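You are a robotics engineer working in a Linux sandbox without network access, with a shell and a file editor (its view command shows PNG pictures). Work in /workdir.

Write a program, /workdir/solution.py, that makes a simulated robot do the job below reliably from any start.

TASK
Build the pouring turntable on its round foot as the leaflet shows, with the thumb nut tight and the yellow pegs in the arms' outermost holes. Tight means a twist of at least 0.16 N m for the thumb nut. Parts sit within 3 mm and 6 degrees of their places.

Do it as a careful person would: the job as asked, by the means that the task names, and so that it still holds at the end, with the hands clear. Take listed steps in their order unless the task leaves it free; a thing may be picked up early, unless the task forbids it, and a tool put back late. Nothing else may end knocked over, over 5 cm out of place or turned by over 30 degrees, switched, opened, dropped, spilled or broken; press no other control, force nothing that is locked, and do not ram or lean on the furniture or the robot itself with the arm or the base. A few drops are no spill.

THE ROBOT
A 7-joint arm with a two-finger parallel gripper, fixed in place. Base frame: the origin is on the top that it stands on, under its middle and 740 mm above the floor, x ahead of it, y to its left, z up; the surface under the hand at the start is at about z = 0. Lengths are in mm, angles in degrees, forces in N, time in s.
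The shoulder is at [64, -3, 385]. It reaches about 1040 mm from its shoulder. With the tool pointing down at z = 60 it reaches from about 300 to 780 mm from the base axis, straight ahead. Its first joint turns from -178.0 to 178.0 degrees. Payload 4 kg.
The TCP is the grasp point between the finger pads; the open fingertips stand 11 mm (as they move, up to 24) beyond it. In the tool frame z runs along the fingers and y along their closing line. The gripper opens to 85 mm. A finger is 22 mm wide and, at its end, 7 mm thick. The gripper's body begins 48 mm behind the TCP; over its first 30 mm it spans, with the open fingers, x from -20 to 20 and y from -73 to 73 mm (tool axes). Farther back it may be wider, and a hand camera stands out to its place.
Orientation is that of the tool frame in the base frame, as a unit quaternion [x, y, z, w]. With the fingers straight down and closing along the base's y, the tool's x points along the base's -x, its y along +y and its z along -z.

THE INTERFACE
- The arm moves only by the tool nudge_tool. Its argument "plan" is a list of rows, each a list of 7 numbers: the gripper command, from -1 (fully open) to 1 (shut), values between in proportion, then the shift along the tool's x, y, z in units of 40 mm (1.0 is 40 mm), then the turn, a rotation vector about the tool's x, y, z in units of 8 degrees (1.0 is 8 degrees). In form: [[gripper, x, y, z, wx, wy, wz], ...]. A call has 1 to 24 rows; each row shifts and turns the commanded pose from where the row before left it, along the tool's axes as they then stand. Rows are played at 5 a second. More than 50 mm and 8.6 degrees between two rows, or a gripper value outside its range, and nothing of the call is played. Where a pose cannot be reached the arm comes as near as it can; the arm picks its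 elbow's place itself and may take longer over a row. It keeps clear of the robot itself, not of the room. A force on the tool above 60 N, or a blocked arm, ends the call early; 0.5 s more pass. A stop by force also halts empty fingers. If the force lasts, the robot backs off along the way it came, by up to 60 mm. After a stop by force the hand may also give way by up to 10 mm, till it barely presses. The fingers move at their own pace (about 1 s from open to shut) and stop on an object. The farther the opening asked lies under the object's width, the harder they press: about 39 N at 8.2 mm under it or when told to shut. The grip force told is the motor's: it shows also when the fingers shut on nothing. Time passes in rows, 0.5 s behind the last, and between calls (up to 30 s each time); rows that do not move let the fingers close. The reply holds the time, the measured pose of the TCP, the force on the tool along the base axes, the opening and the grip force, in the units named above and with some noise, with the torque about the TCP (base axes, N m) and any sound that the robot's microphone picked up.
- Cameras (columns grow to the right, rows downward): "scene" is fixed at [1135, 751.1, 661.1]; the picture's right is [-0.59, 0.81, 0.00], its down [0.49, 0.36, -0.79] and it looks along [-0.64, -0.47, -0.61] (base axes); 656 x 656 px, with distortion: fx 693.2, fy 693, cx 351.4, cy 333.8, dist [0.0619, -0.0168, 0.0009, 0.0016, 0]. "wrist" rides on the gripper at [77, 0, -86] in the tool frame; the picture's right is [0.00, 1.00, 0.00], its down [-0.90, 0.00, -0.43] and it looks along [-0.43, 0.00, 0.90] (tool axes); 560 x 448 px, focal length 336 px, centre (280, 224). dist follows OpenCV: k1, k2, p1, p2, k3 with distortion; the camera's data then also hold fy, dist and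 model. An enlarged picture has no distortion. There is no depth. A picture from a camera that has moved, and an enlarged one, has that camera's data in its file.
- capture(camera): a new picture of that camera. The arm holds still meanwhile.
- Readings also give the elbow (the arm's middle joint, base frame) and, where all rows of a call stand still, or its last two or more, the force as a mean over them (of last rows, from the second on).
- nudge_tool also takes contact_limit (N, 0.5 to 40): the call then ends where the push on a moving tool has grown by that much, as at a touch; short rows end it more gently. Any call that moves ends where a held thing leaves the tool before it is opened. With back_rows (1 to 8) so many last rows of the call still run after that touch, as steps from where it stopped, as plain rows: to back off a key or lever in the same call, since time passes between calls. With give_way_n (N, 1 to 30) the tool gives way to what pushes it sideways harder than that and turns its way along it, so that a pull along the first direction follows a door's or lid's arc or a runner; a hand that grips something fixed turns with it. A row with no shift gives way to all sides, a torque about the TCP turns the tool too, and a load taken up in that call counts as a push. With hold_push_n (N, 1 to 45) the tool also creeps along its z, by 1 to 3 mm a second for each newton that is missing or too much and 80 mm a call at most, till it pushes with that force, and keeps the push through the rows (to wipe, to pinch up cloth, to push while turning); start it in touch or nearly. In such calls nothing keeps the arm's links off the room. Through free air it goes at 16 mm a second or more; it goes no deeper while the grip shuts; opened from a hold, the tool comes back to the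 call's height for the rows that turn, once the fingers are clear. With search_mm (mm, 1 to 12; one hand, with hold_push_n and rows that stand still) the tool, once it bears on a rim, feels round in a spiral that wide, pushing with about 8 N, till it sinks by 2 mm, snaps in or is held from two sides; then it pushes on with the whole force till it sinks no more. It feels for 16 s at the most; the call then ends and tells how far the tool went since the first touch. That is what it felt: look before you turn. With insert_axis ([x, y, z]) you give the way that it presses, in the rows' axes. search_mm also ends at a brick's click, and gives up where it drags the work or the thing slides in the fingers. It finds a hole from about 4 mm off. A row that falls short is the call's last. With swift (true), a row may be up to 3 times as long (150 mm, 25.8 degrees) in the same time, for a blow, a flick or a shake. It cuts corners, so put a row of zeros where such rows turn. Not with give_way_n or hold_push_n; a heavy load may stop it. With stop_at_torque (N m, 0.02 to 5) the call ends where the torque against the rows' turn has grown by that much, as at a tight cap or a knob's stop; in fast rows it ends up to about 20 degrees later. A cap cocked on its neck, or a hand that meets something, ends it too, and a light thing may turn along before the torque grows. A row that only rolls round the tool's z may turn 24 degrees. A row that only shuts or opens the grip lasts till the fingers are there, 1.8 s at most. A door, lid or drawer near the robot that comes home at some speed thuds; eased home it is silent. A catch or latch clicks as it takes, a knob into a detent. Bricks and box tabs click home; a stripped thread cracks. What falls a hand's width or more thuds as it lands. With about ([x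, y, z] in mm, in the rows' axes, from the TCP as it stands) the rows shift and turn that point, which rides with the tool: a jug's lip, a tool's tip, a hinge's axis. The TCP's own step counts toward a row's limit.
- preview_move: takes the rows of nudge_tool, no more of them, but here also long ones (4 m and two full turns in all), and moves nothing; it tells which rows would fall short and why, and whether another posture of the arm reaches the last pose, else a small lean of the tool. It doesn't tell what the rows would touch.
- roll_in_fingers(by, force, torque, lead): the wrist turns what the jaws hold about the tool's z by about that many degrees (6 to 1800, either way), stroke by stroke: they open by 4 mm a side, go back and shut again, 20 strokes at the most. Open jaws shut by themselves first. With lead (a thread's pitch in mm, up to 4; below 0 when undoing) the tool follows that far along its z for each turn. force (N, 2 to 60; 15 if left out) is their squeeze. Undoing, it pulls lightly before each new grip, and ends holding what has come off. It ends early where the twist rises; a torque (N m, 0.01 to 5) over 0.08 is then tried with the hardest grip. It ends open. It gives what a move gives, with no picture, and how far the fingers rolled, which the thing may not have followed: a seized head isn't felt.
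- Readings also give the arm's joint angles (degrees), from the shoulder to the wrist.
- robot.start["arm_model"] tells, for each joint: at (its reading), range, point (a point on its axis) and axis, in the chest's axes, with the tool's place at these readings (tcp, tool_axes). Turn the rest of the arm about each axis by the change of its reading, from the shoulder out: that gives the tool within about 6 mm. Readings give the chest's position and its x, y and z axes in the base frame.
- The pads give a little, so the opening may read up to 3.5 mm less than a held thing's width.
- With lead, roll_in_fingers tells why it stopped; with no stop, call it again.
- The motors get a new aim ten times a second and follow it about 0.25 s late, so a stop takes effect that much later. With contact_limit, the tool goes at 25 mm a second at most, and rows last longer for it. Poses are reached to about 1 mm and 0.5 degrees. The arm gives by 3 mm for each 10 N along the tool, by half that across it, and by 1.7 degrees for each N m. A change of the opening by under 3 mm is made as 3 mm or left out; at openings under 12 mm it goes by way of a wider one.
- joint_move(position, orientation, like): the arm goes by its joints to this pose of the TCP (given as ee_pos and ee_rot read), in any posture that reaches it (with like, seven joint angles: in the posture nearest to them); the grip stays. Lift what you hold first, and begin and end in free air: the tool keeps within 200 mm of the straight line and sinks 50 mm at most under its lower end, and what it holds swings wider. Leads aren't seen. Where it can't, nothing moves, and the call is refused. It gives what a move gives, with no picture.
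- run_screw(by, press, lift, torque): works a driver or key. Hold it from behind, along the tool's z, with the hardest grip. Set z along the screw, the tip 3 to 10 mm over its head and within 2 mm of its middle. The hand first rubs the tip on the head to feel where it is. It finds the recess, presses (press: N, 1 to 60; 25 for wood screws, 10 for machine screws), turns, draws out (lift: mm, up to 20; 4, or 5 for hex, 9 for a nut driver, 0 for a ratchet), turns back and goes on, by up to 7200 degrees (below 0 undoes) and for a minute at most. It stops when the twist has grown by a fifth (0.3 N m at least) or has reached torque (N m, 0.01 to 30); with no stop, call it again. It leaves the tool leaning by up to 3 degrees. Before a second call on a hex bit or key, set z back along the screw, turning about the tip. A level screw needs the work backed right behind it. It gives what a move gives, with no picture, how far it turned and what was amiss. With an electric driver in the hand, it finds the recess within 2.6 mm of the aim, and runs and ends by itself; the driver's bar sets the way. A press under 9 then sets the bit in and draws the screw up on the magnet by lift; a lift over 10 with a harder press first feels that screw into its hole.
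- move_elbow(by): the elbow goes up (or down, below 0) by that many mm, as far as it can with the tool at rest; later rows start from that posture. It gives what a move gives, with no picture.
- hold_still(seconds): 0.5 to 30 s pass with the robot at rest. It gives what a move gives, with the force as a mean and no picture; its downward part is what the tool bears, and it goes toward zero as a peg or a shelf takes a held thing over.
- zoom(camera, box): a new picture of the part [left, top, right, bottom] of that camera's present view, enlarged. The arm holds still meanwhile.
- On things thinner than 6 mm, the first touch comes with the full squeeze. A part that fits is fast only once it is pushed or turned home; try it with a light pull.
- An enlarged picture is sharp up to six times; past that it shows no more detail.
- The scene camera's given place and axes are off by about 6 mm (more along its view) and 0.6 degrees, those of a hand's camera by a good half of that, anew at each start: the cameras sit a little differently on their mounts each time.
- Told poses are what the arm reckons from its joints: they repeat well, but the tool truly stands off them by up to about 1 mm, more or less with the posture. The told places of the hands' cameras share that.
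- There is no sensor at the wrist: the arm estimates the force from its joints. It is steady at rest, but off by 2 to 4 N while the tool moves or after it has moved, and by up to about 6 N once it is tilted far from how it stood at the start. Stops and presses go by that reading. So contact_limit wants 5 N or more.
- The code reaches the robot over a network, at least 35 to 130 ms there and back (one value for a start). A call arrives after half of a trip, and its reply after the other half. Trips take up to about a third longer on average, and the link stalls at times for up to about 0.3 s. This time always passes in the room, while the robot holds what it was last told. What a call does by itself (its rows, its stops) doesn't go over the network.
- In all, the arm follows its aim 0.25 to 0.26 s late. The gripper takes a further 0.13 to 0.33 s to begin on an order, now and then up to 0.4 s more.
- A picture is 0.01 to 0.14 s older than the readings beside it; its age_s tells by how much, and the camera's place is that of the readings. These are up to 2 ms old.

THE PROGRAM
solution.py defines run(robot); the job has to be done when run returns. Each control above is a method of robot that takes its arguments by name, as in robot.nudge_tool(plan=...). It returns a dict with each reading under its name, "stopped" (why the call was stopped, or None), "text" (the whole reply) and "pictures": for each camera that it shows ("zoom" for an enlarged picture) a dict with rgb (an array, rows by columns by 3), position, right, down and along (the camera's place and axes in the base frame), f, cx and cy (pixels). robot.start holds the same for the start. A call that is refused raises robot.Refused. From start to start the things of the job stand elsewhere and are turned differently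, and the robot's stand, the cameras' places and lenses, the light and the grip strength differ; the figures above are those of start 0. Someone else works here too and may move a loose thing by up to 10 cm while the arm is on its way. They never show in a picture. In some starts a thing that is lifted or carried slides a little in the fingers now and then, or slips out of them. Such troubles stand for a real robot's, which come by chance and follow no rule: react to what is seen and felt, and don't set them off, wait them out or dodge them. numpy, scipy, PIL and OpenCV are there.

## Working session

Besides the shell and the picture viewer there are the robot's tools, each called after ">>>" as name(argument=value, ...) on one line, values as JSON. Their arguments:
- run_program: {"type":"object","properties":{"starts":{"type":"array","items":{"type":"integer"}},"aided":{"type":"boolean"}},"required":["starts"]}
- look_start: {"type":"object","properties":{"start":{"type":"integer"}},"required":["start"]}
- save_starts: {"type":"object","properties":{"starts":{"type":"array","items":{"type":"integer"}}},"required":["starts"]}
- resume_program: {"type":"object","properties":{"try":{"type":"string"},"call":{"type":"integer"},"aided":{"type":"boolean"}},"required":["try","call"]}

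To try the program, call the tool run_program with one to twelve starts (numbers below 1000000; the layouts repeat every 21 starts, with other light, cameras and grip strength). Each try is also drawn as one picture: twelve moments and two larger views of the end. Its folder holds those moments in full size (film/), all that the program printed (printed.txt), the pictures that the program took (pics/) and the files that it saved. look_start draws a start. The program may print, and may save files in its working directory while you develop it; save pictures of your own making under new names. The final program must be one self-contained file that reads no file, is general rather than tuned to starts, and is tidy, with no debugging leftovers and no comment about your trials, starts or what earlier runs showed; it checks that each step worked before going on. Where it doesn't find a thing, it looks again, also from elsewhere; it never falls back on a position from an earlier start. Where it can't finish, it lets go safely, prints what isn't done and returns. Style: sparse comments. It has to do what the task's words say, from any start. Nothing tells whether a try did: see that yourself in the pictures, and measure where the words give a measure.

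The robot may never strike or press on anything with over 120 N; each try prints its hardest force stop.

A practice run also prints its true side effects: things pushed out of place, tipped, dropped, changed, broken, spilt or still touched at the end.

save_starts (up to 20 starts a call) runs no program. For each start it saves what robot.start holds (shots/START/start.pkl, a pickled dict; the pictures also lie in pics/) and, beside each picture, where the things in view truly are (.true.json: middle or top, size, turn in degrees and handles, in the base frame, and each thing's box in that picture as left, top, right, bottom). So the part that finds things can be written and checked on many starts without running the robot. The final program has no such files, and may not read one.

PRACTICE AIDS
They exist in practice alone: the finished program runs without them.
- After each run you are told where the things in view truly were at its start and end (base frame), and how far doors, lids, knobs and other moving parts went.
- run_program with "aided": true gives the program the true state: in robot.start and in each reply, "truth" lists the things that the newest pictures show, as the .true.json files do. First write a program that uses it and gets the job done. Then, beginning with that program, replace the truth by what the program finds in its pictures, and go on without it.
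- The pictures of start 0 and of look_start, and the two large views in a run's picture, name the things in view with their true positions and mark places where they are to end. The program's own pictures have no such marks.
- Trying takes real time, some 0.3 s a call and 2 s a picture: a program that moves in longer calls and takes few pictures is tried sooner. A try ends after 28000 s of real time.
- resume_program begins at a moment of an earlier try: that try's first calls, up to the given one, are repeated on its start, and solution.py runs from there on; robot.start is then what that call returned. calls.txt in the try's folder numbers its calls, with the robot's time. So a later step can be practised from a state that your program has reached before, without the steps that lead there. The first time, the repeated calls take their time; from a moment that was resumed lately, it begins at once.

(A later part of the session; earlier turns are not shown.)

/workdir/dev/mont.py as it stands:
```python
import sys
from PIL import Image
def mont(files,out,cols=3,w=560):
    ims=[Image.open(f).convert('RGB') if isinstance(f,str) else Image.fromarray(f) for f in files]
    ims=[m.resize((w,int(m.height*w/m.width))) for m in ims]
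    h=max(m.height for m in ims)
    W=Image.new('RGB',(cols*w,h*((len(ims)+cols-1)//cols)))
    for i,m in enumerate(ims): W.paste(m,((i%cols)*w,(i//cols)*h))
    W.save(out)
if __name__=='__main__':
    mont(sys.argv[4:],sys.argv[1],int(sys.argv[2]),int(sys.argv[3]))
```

View /workdir/runs/005_start0/film.png

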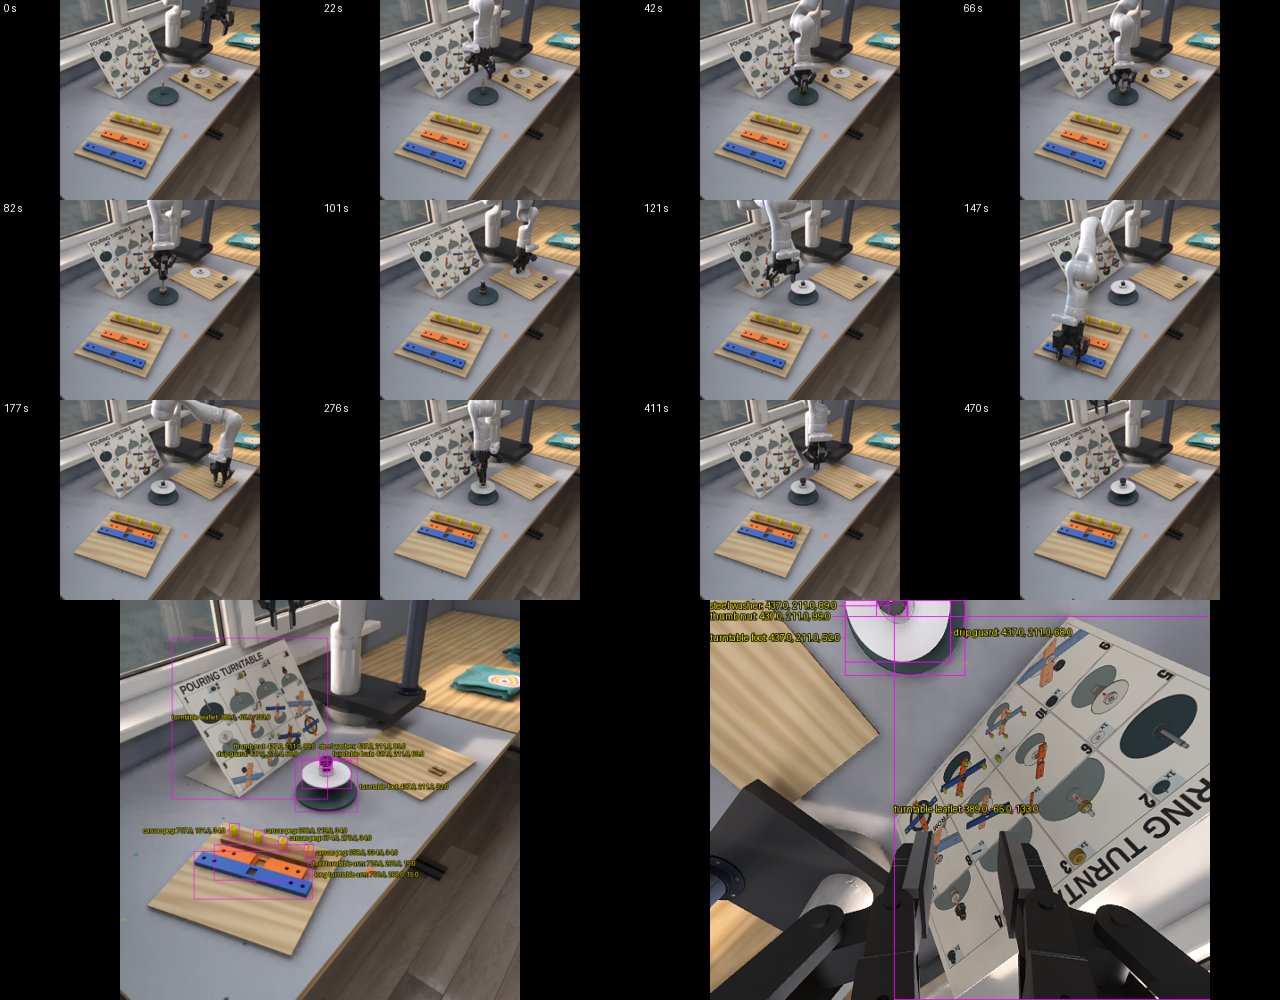

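```bash
cd /workdir; sed -n 55,64p runs/005_start0/calls.txt | cut -c1-200; grep -n -A14 "down thumb nut" runs/005_start0/printed.txt | cut -c1-330; grep -i -E "rolled|roll|twist" runs/005_start0/printed.txt | cut -c1-400; grep -A16 "scan v2 steel" runs/005_start0/printed.txt | grep -v "mean force" | cut -c1-200;  grep -B1 -A12 "scan v2 thumb" runs/005_start0/printed.txt | grep -v "mean force"| cut -c1-200
```

```text
55 89.2 s nudge_tool
56 90.8 s nudge_tool
57 90.9 s zoom
58 95.6 s nudge_tool
59 95.7 s zoom
60 97.3 s nudge_tool
61 98.8 s nudge_tool
62 100.7 s nudge_tool
63 101.8 s nudge_tool
64 102.8 s nudge_tool
260:down thumb nut left [-0.45 -0.13  8.21] short 0 [ 0.6 -1.   1.5] stopped in row 5: the force on the tool changed by as much as was asked; the commanded pose now lies on the row's line, as far along as the tool got
261-  !! t 276.2 [436.9, 210.7, 123.2] [0.8, -1.7, 1.6] w 42.7 ['mean force: [0.95, -1.89, 1.72]', 'fingers rolled: 1010.0', 'strokes: 6'] 
262-t: 276.2
263-ee_pos: [436.9, 210.7, 123.2]
264-ee_rot: [0.543, 0.84, 0.009, -0.003]
265-ft_force: [0.8, -1.7, 1.6]
266-mean force: [0.95, -1.89, 1.72]
267-torque: [0.17, 0.01, -0.04]
268-gripper_width: 42.7
269-gripper_force: 0.0
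270-joint angles: [16.8, 42.0, -17.2, 109.6, -158.7, -30.7, -113.9]
271-elbow: [330.1, 75.9, 699.0]
272-chest position: [0.1, -0.1, 384.7]
273-chest axes: [[1.0, 0.0, 0.0], [0.0, 1.0, 0.0], [0.0, 0.0, 1.0]]
274-fingers rolled: 1010.0
  !! t 276.2 [436.9, 210.7, 123.2] [0.8, -1.7, 1.6] w 42.7 ['mean force: [0.95, -1.89, 1.72]', 'fingers rolled: 1010.0', 'strokes: 6'] 
fingers rolled: 1010.0
  !! t 337.6 [436.6, 211.6, 120.7] [0.6, -1.4, 0.5] w 42.7 ['mean force: [0.35, -1.3, 0.43]', 'fingers rolled: 770.0', 'strokes: 5'] 
fingers rolled: 770.0
  !! t 388.4 [436.2, 210.9, 118.6] [-0.3, -2.1, 2.0] w 42.7 ['mean force: [-0.33, -1.79, 1.77]', 'fingers rolled: 361.0', 'strokes: 5', 'stopped: the twist at the wrist rose to the torque asked for'] 
fingers rolled: 361.0
stopped: the twist at the wrist rose to the torque asked for
    scan v2 steel washer: [188. 404.  20.]@0=0.97 [263. 318.  20.]@0=0.65
  [v34 t=173.4 off=[0.76 0.45 0.48] noise=0.048 light=154]
    scan v34 steel washer: [188. 403.  20.]@0=0.92
    fit v34 steel washer: [187.71 403.11  20.03] yaw -0.0 tilt 0.0 score 0.93 [1.   0.86]
    fit v34 steel washer: [187.71 403.11  20.02] yaw -0.0 tilt 0.0 score 0.93 [1.   0.85]
    scan v34 rails: [188. 403.  17.]@81=0.52
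rails 0.5196046829223633 -8.873237609863793
picked steel washer None 28.3 [-0.01  0.49  0.46] [-0.6 -1.3  2.2]
  [v35 t=184.6 off=[0.86 0.45 0.09] noise=0.046 light=143]
    scan v35 steel washer: [411. 192. 119.]@54=0.54
    fit v35 steel washer: [411.56 191.89 119.43] yaw 53.6 tilt 0.6 score 0.88 [0.86 0.9 ]
held steel washer expected [ 0.    0.   20.98] moved [-0.01 -0.05 -0.49] [0.59 0.37 0.  ]
  [v36 t=184.6 off=[0.87 0.44 0.09] noise=0.044 light=177]
    scan v1 thumb nut: [436. 210.  23.]@0=0.58 [256. 235.  23.]@0=0.40
    scan v2 thumb nut: [104. 402.  23.]@0=0.91 [440. 209.  23.]@0=0.53
  [v38 t=196.5 off=[0.92 0.21 0.09] noise=0.046 light=173]
    scan v38 thumb nut: [103. 401.  23.]@0=0.77
    fit v38 thumb nut: [103.3  400.76  22.44] yaw 0.0 tilt 0.0 score 0.86 [1.   0.72]
    fit v38 thumb nut: [103.31 400.88  22.72] yaw 0.0 tilt 0.0 score 0.86 [1.   0.72]
picked thumb nut None 30.0 [0.09 0.12 0.56] [ 1.5 -2.6  1.8]
  [v39 t=206.1 off=[0.98 0.33 0.13] noise=0.059 light=107]
    scan v39 thumb nut: [418. 192. 130.]@-39=0.55
    fit v39 thumb nut: [417.67 191.62 130.  ] yaw -38.9 tilt 0.4 score 0.76 [0.95 0.57]
```

```bash
cd /workdir; R=runs/005_start0; python3 dev/mont.py pics/m1.png 3 560 $R/o008.jpg $R/o010.jpg $R/o016.jpg $R/o018.jpg $R/o020.jpg $R/o022.jpg $R/o027.jpg $R/o035.jpg $R/o039.jpg
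```

```text
(no output)
```

View /workdir/pics/m1.png

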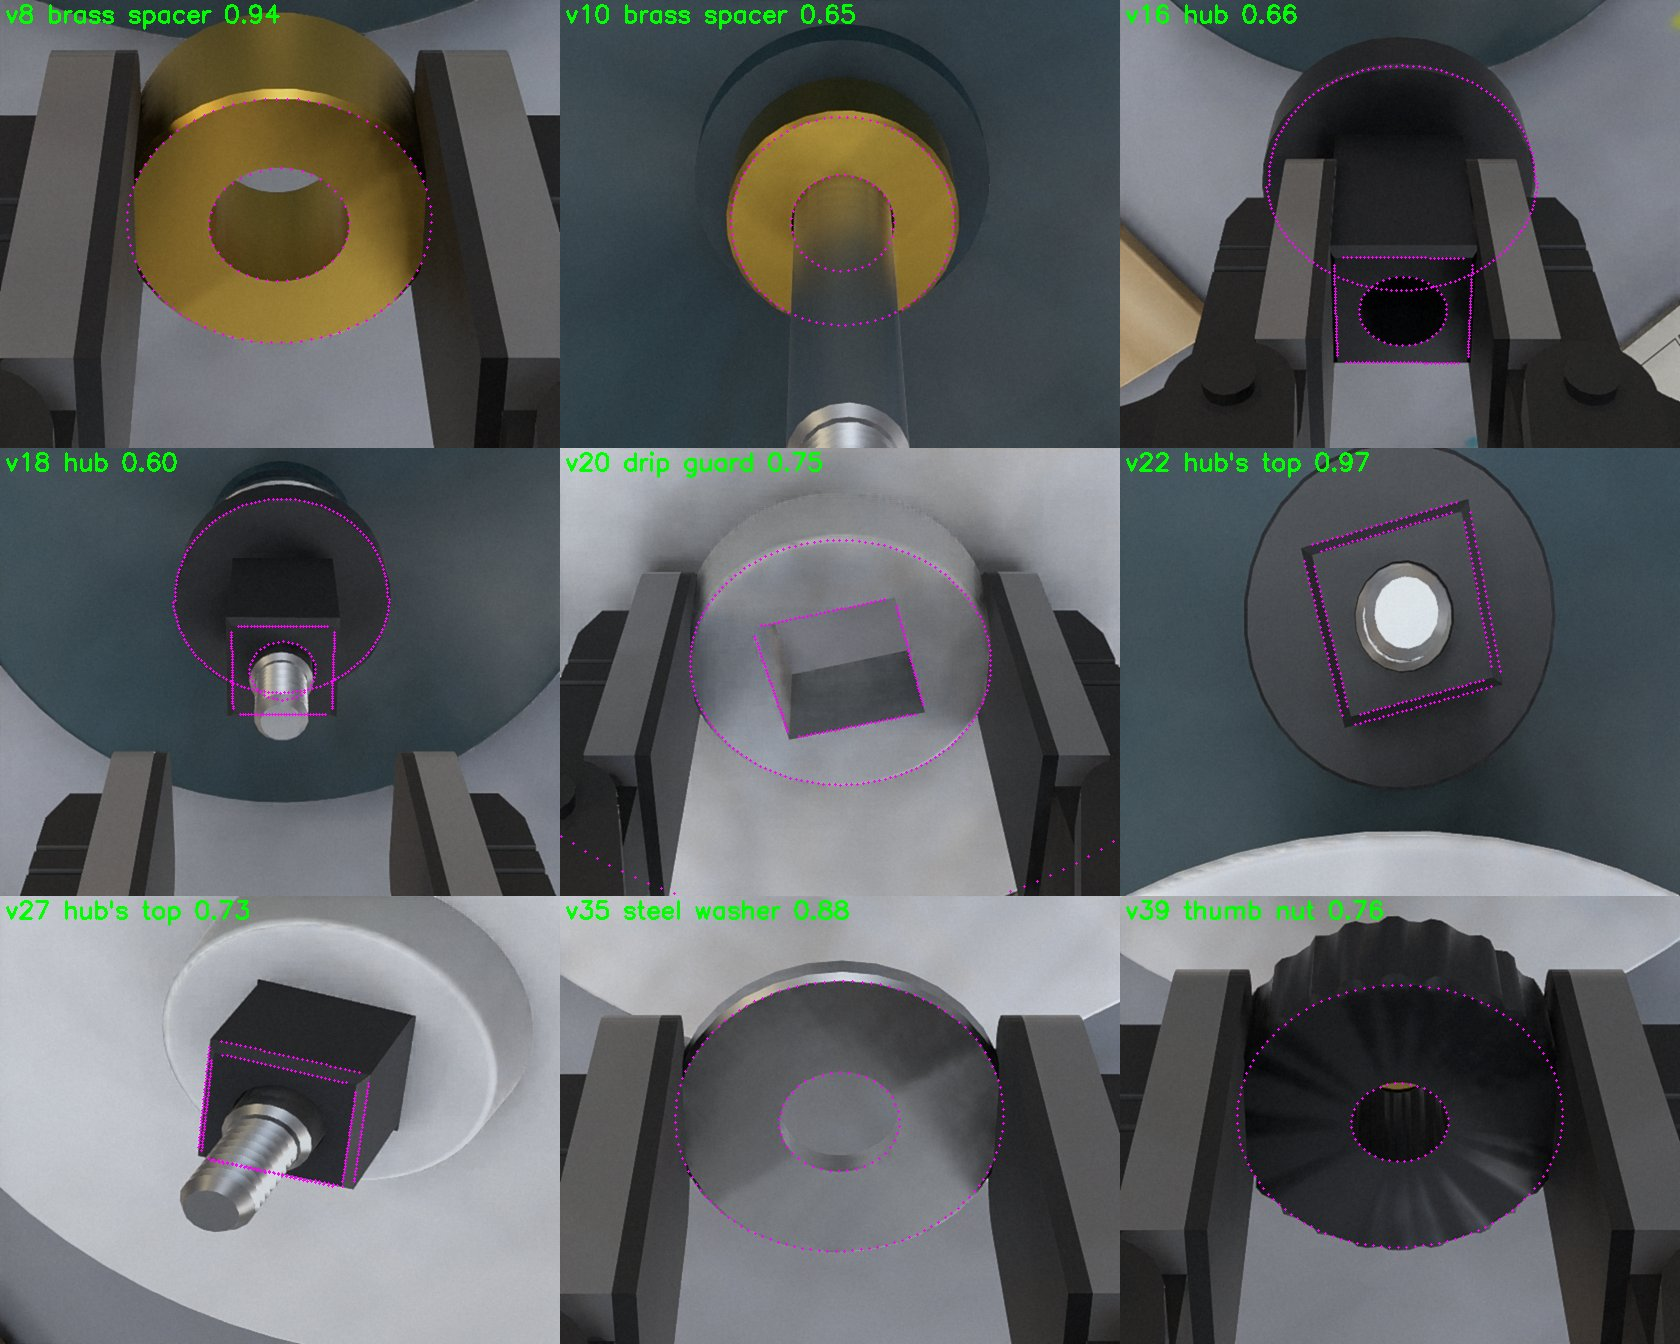

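```bash
cd /workdir; ls; ls dev runs; cat dev/mk.sh; cat dev/a_vision.py
```

```text
__pycache__
dev
pics
runs
shots
solution.py
start0
dev:
a_vision.py
b_hand.py
base0.py
c_job.py
cal0.npy
chk.py
ex1.py
ex2.py
meas.py
meas2.py
meas3.py
meas4.py
mk.sh
mont.py
t1.py
z_debug.py

runs:
001_start0
003_start0
004_start0
005_start0
cd /workdir; cat dev/a_vision.py dev/b_hand.py dev/c_job.py > solution.py; [ "$1" = final ] || cat dev/z_debug.py >> solution.py; python3 -m py_compile solution.py; date
"""Builds the pouring turntable on its foot.

Parts are found by matching their outlines in the wrist camera's pictures. Each
one is measured again in the fingers, set in place by touch, and checked.
Lengths are in mm and angles in degrees. A part's frame lies in the middle of
its top, with z up.
"""
from dataclasses import dataclass
from typing import Callable

import cv2
import numpy as np
from scipy.optimize import least_squares
from scipy.spatial.transform import Rotation

inv = np.linalg.inv
norm = np.linalg.norm


# ---------------------------------------------------------------- geometry

def rot(vector):
    return Rotation.from_rotvec(vector, degrees=True).as_matrix()


def rotvec(R):
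    return Rotation.from_matrix(R).as_rotvec(degrees=True)


def pose(p=(0, 0, 0), R=None):
    T = np.eye(4)
    T[:3, 3] = p
    if R is not None:
        T[:3, :3] = R
    return T


def upright(p, yaw=0.0):
    return pose(p, rot([0, 0, yaw]))


def shifted(T, by):
    return pose(T[:3, 3] + by, T[:3, :3])


def raised(T, by):
    return shifted(T, [0, 0, by])


def apply(T, points):
    return np.asarray(points, float) @ T[:3, :3].T + T[:3, 3]


def heading(yaw):
    return np.array([np.cos(np.radians(yaw)), np.sin(np.radians(yaw)), 0.0])


def bearing(vector):
    return np.degrees(np.arctan2(vector[1], vector[0]))


def yaw_of(T):
    return bearing(T[:, 0])


def tilt_of(T):
    return np.degrees(np.arccos(np.clip(T[2, 2], -1, 1)))


def nearest(angle, to, period):
    """The angle, give or take whole periods, that lies nearest to another."""
    return to + (angle - to + period / 2) % period - period / 2


def pointing(yaw, lean=0.0, toward=0.0):
    """Tool axes: fingers down, camera on the side `yaw`, tips leaning `toward`."""
    return rot(lean * heading(toward - 90)) @ rot([0, 0, yaw]) @ np.diag([1.0, -1, -1])


def fingertip(opening):
    """How far the fingertips stand beyond the TCP."""
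    return float(np.interp(opening, [0, 12, 24, 36.5, 50.4, 68, 85.2],
                           [24.1, 24.4, 24.2, 23.2, 21.0, 16.9, 10.8]))


def gap(a, b):
    """Level distance between two poses."""
    return norm(a[:2, 3] - b[:2, 3])


# ---------------------------------------------------------------- outlines
# An outline maps the camera's place, in the part's frame, to points and tangents.

def ring(radius, z=0.0, x=0.0, side=0):
    """A level circle; side 1 keeps the half that faces the camera, -1 the other."""
    def outline(eye):
        a = np.linspace(0, 2 * np.pi, int(np.clip(radius * 8, 40, 160)), endpoint=False)
        out = np.stack([np.cos(a), np.sin(a), 0 * a], 1)
        out = out[side * (out @ (eye - [x, 0, 0])) >= 0]
        return out * radius + [x, 0, z], np.cross([0, 0, 1], out)
    return outline


def segments(ends, spacing):
    points, tangents = [], []
    for a, b in np.asarray(ends, float):
        n = max(int(norm(b - a) / spacing), 4)
        points.append(a + (b - a) * np.linspace(0.07, 0.93, n)[:, None])
        tangents.append(np.tile((b - a) / norm(b - a), (n, 1)))
    return np.vstack(points), np.vstack(tangents)


def box(half_x, half_y, z=0.0, x=0.0):
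    corners = np.array([[1, 1, 0], [-1, 1, 0], [-1, -1, 0], [1, -1, 0]]) * [half_x, half_y, 0]
    corners = corners + [x, 0, z]
    edges = segments(np.stack([corners, np.roll(corners, 1, 0)], 1), (half_x + half_y) / 30)
    return lambda eye: edges


def flanks(radius, top, bottom):
    """The two lines where an upright cylinder turns out of sight."""
    def outline(eye):
        spread = np.degrees(np.arccos(min(radius / max(norm(eye[:2]), 1e-6), 1)))
        sides = [heading(bearing(eye) + s * spread) * radius for s in (1, -1)]
        return segments([[s + [0, 0, top], s + [0, 0, bottom]] for s in sides], (top - bottom) / 16)
    return outline


def ramp(value, low, high):
    return np.clip((value - low) / (high - low), 0, 1)


# Colour tests take log(R/G), log(B/G) and the brightness against the picture's.
def brass(r, b, light):
    return ramp(light, 0.3, 0.55) * (0.75 + 0.25 * ramp(r - b, 0.05, 0.3))


def pale(r, b, light):
    return ramp(abs(r - b), 0.6, 0.35) * ramp(light, 0.3, 0.55)


def black(r, b, light):
    return ramp(abs(r - b), 0.7, 0.4) * (0.4 + 0.6 * ramp(light, 1.0, 0.65))


def teal(r, b, light):
    return 0.4 + 0.6 * ramp(b - r, 0.0, 0.15)


def orange(r, b, light):
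    return ramp(r, 0.2, 0.33)


def blue(r, b, light):
    return ramp(b - r, 0.3, 0.5)


def any_colour(r, b, light):
    return np.ones_like(r)


def yellow(r, b, light):
    return ramp(-b - 3 * np.maximum(r, 0), 0.25, 0.6)


@dataclass(frozen=True, eq=False)
class Shape:
    name: str
    height: float
    radius: float           # of the piece that a close picture has to show
    colour: Callable
    face: Callable          # points that bear the colour
    outlines: tuple         # level ones, for finding
    extras: tuple = ()      # for measuring only
    symmetry: float = 0     # 0 if round
    width: float = 0        # between the fingers
    grip: float = 0         # fingertips below the top


def peg_holes(*distances):
    return tuple(ring(4.2, x=side * x) for x in distances for side in (1, -1))


BORE = ring(5.3)
SPACER = Shape("brass spacer", 12, 12, brass, ring(8.5), (BORE, ring(11.5)), width=24, grip=10)
BEARING = Shape("thrust bearing", 11, 18, pale, ring(11), (BORE, ring(17.5)), width=36, grip=9)
WASHER = Shape("steel washer", 3, 15, pale, ring(10), (BORE, ring(14.5)), width=30, grip=3.2)
NUT = Shape("thumb nut", 14, 15, black, ring(9), (ring(4.35), ring(14.6)), width=30, grip=11)
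HUB = Shape("hub", 37, 26, black, ring(7), (BORE, box(8.1, 8.1), ring(20, -28, side=-1)),
            (ring(19.5, -27.5, side=1),), symmetry=90, width=18, grip=20)
GUARD = Shape("drip guard", 14, 24, pale, ring(16), (box(9.3, 9.3), ring(19.5), ring(62, -12.5)),
              symmetry=90, width=40, grip=9.5)
SHORT = Shape("short arm", 12, 105, orange, box(50, 9),
              (box(9.35, 9.35, -6), box(42, 16, x=58.4), box(42, 16, x=-58.4)),
              peg_holes(62, 87), symmetry=180, width=32, grip=10)
LONG = Shape("long arm", 12, 130, blue, box(70, 12), (box(9.35, 9.35), box(126, 16)),
             peg_holes(87.3, 112.3), symmetry=180, width=32, grip=10)
PEG = Shape("peg", 44, 26, yellow, ring(5, -11), (ring(9, -11, side=-1), ring(9, -33, side=1)),
            (ring(2), flanks(9, -11, -33)), width=18, grip=29)
FOOT = Shape("foot", 104, 85, teal, ring(50, -90), (ring(80, -95), ring(80, -95), ring(16, -76)))
SPINDLE = Shape("spindle", 104, 13, any_colour, ring(2),
                (ring(3), ring(4, -1.3, side=-1), ring(5, -12.9, side=1)), (flanks(4, -2, -11),))
SHANK = Shape("hub's top", 37, 16, black, ring(7), (box(8.1, 8.1), box(9, 9, -1.2)), symmetry=90)
HOLE = Shape("peg hole", 12, 9, any_colour, ring(2), (ring(4.2),))
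RAILS = Shape("rails", 8, 26, any_colour, ring(2), (box(20, 14),), symmetry=180)


# ---------------------------------------------------------------- pictures

MOUNT = pose([77, 0, -86], rot([0, -25.5, 0]) @ rot([0, 0, 90]))


def told_camera(picture):
    axes = np.array([picture["right"], picture["down"], picture["along"]], float).T
    return pose(picture["position"], rot(rotvec(axes)))


@dataclass
class Match:
    pose: np.ndarray
    score: float
    shares: tuple = ()      # of each outline that was seen


class View:
    """A picture from the wrist camera, with the camera's pose."""

    def __init__(self, picture, camera, opening):
        self.picture = picture
        self.camera = camera
        self.f = picture["f"]
        self.centre = np.array([picture["cx"], picture["cy"]]) - 0.5
        self.rgb = picture["rgb"].astype(np.float32)
        self.size = np.array(self.rgb.shape[1::-1])
        self.tones = cv2.GaussianBlur(np.sqrt(self.rgb + 20), (0, 0), 0.9)
        slopes = [cv2.Sobel(self.tones, cv2.CV_32F, *d, scale=1 / 8) for d in ((1, 0), (0, 1))]
        slope = np.sqrt(sum((s ** 2).sum(2) for s in slopes))
        self.noise = max(float(np.median(slope[slope > 1e-4])), 0.008) if slope.max() > 1e-4 else 1.0
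        self.light = float(np.percentile(self.rgb.mean(2), 70)) + 6
        self.clear = self._clear_of_fingers(opening)

    def _clear_of_fingers(self, opening):
        mask = np.ones(self.rgb.shape[:2], np.float32)
        tool = told_camera(self.picture) @ inv(MOUNT)
        tool[:3, 3] += self.camera[:3, 3] - self.picture["position"]
        tip, half = fingertip(opening), opening / 2
        for side in (1, -1):
            corners = [[x, side * y, z] for z, reach, out in ((tip, 11, 8), (tip - 40, 18, 45), (-60, 20, 60))
                       for x in (reach, -reach) for y in (half + 1, half + out)]
            hull = cv2.convexHull(self.project(apply(tool, corners)).astype(np.int32))
            cv2.fillConvexPoly(mask, hull, 0)
        return mask

    def project(self, points):
        v = (np.asarray(points) - self.camera[:3, 3]) @ self.camera[:3, :3]
        return self.centre + self.f * v[..., :2] / np.maximum(v[..., 2:], 1)

    def pixel_size(self, point):
        return norm(point - self.camera[:3, 3]) / self.f

    @staticmethod
    def sample(image, pixels):
        pixels = pixels.astype(np.float32)
        return cv2.remap(image, pixels[..., 0], pixels[..., 1], cv2.INTER_LINEAR)

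    def flatten(self, image, T, z, half, step):
        """The picture redrawn on the plane at height z of frame T."""
        K = np.array([[self.f, 0, self.centre[0]], [0, self.f, self.centre[1]], [0, 0, 1]])
        grid = np.array([[step, 0, -half * step], [0, step, -half * step], [0, 0, z], [0, 0, 1]])
        H = K @ (inv(self.camera) @ T)[:3] @ grid
        return cv2.warpPerspective(image, H, (2 * half + 1,) * 2,
                                   flags=cv2.INTER_LINEAR | cv2.WARP_INVERSE_MAP)

    def _edge_field(self, T, z, half, step):
        """Edge directions on a plane, as doubled angles, of length 1 at clear edges."""
        zoom = step / self.pixel_size(T[:3, 3])
        tones = cv2.GaussianBlur(self.tones, (0, 0), zoom / 2) if zoom > 1.5 else self.tones
        flat = self.flatten(tones, T, z, half, step)
        seen = cv2.erode(self.flatten(self.clear, T, z, half, step), np.ones((5, 5))) > 0.99
        gx, gy = (cv2.Sobel(flat, cv2.CV_32F, *d, scale=1 / 8) for d in ((1, 0), (0, 1)))
        xx, yy, xy = ((a * b).sum(2) for a, b in ((gx, gx), (gy, gy), (gx, gy)))
        floor = (3 * np.sqrt(np.median((xx + yy)[seen])) + 0.01) ** 2 if seen.any() else 1
        weight = seen / (xx + yy + floor)
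        return [(c * weight).astype(np.float32) for c in (yy - xx, -2 * xy)]

    def scan(self, shape, T, reach, turn=180, count=1):
        """The best places for a shape within `reach` and `turn` of T, in T's plane."""
        eye = apply(inv(T), self.camera[:3, 3])
        outlines = [o(eye) for o in shape.outlines]
        face = shape.face(eye)[0]
        extent = max(norm(p[:, :2], axis=1).max() for p, _ in outlines)
        step = max(0.8 * self.pixel_size(T[:3, 3]), extent / 90, extent * reach / 15000, reach / 330, 0.15)
        margin, inner = int(extent / step) + 2, int(reach / step) + 1
        half = margin + inner
        fields = {z: self._edge_field(T, z, half, step) for z in {round(p[0, 2], 1) for p, _ in outlines}}
        rgb = cv2.GaussianBlur(self.flatten(self.rgb, T, face[0, 2], half, step), (0, 0), 1) + 6
        tint = shape.colour(np.log(rgb[..., 0] / rgb[..., 1]), np.log(rgb[..., 2] / rgb[..., 1]),
                            rgb.mean(2) / self.light).astype(np.float32)

        def correlate(image, points, values):
            stamp = np.zeros((2 * margin + 1,) * 2, np.float32)
            col, row = np.round(points[:, :2] / step + margin).astype(int).T
            np.add.at(stamp, (row, col), values / len(points))
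            return cv2.matchTemplate(image, stamp, cv2.TM_CCORR)

        yaws = [0.0]
        if shape.symmetry:
            span = min(turn, shape.symmetry / 2)
            lever = extent if shape.symmetry == 180 else 12
            yaws = np.linspace(-span, span, 2 * int(span / np.degrees(2 * step / lever)) + 3)
        best = np.full((2 * inner + 1,) * 2, -1, np.float32)
        best_yaw = np.zeros_like(best)
        for yaw in yaws:
            R = rot([0, 0, yaw])
            score = 1.0
            for outline in shape.outlines:
                points, tangents = (v @ R.T for v in outline(R.T @ eye))
                doubled = 2 * np.arctan2(tangents[:, 1], tangents[:, 0])
                cos, sin = fields[round(points[0, 2], 1)]
                agreement = correlate(cos, points, np.cos(doubled)) + correlate(sin, points, np.sin(doubled))
                score = score * np.maximum(agreement, 0.05)
            score = score ** (1 / len(outlines)) * correlate(tint, face @ R.T, 1.0)
            best_yaw[score > best] = yaw
            best = np.maximum(best, score)
        matches = []
        for _ in range(count):
            row, col = np.unravel_index(best.argmax(), best.shape)
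            place = upright([(col - inner) * step, (row - inner) * step, 0], best_yaw[row, col])
            matches.append(Match(T @ place, float(best[row, col])))
            cv2.circle(best, (int(col), int(row)), int(max(shape.width, 20) / step), -1, -1)
        return matches

    def _edges(self, points, tangents, reach):
        """For each model point: the edge across its outline, the normal there, and if one was found."""
        pixels = self.project(points)
        along = self.project(points + 0.05 * tangents) - pixels
        along /= norm(along, axis=1, keepdims=True) + 1e-9
        normals = along[:, ::-1] * [1, -1]
        steps = np.arange(-reach - 1, reach + 1.01, 0.5)
        lines = pixels[:, None] + normals[:, None] * steps[:, None]
        profile = sum(self.sample(self.tones, lines + s * along[:, None]) for s in (-1.5, 0, 1.5)) / 3
        slope = norm(profile[:, 2:] - profile[:, :-2], axis=2)
        left, mid, right = slope[:, :-2], slope[:, 1:-1], slope[:, 2:]
        offsets = steps[2:-2]
        peaks = (mid >= left) & (mid > right) & (mid > 2.2 * self.noise)
        k = (peaks * np.sqrt(mid) * np.exp(-(offsets / reach) ** 2)).argmax(1)
        i = np.arange(len(k))
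        bend = np.minimum(left[i, k] - 2 * mid[i, k] + right[i, k], -1e-9)
        offset = offsets[k] + np.clip(0.25 * (left[i, k] - right[i, k]) / bend, -0.25, 0.25)
        visible = self.sample(self.clear, pixels[:, None])[:, 0] > 0.5
        visible &= ((pixels > reach + 4) & (pixels < self.size - reach - 5)).all(1)
        return pixels + normals * offset[:, None], normals, visible, visible & peaks[i, k]

    def fit(self, shape, T, shift, turn, prior=None, reach=1.5, axes=None):
        """Draws a shape from T onto the edges. `shift` and `turn` tell how far,
        along and about `axes`, it is likely to lie from the prior pose."""
        prior = T if prior is None else prior
        axes = np.eye(3) if axes is None else axes
        sigma = np.maximum(np.r_[shift, turn], 1e-4)
        size = self.pixel_size(T[:3, 3])

        def placed(x):
            return pose(prior[:3, 3] + axes @ x[:3], rot(axes @ x[3:]) @ prior[:3, :3])

        x = np.r_[axes.T @ (T[:3, 3] - prior[:3, 3]), axes.T @ rotvec(T[:3, :3] @ prior[:3, :3].T)]
        for span in (reach, reach, 0.7, 0.4, 0.25, 0.25):
            span = round(max(span / size, 2.5))
            T = placed(x)
            eye = apply(inv(T), self.camera[:3, 3])
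            outlines = [o(eye) for o in shape.outlines + shape.extras]
            points, tangents = (np.vstack(v) for v in zip(*outlines))
            edges, normals, visible, found = self._edges(apply(T, points), tangents @ T[:3, :3].T, span)

            def misses(x):
                return ((self.project(apply(placed(x), points)) - edges) * normals).sum(1)

            for _ in range(4):
                miss = misses(x)
                J = np.stack([(misses(x + d) - miss) / 0.01 for d in np.eye(6) * 0.01], 1)
                weight = found * 0.5 / (1 + (miss / max(span / 4, 0.7)) ** 2) ** 2
                x = x - np.linalg.solve(J.T @ (J * weight[:, None]) + np.diag(sigma ** -2),
                                        J.T @ (weight * miss) + x / sigma ** 2)
        hit = found & (abs(misses(x)) < 0.7 + 0.07 / size)
        cuts = np.cumsum([len(p) for p, _ in outlines])[:-1]
        shares = tuple(h.sum() / v.sum() if v.mean() > 0.15 else np.nan
                       for h, v in zip(np.split(hit, cuts), np.split(visible, cuts)))
        score = 0.0 if visible.sum() < 30 or np.isnan(shares).all() else float(np.nanmean(shares))
        return Match(placed(x), score, shares)
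```

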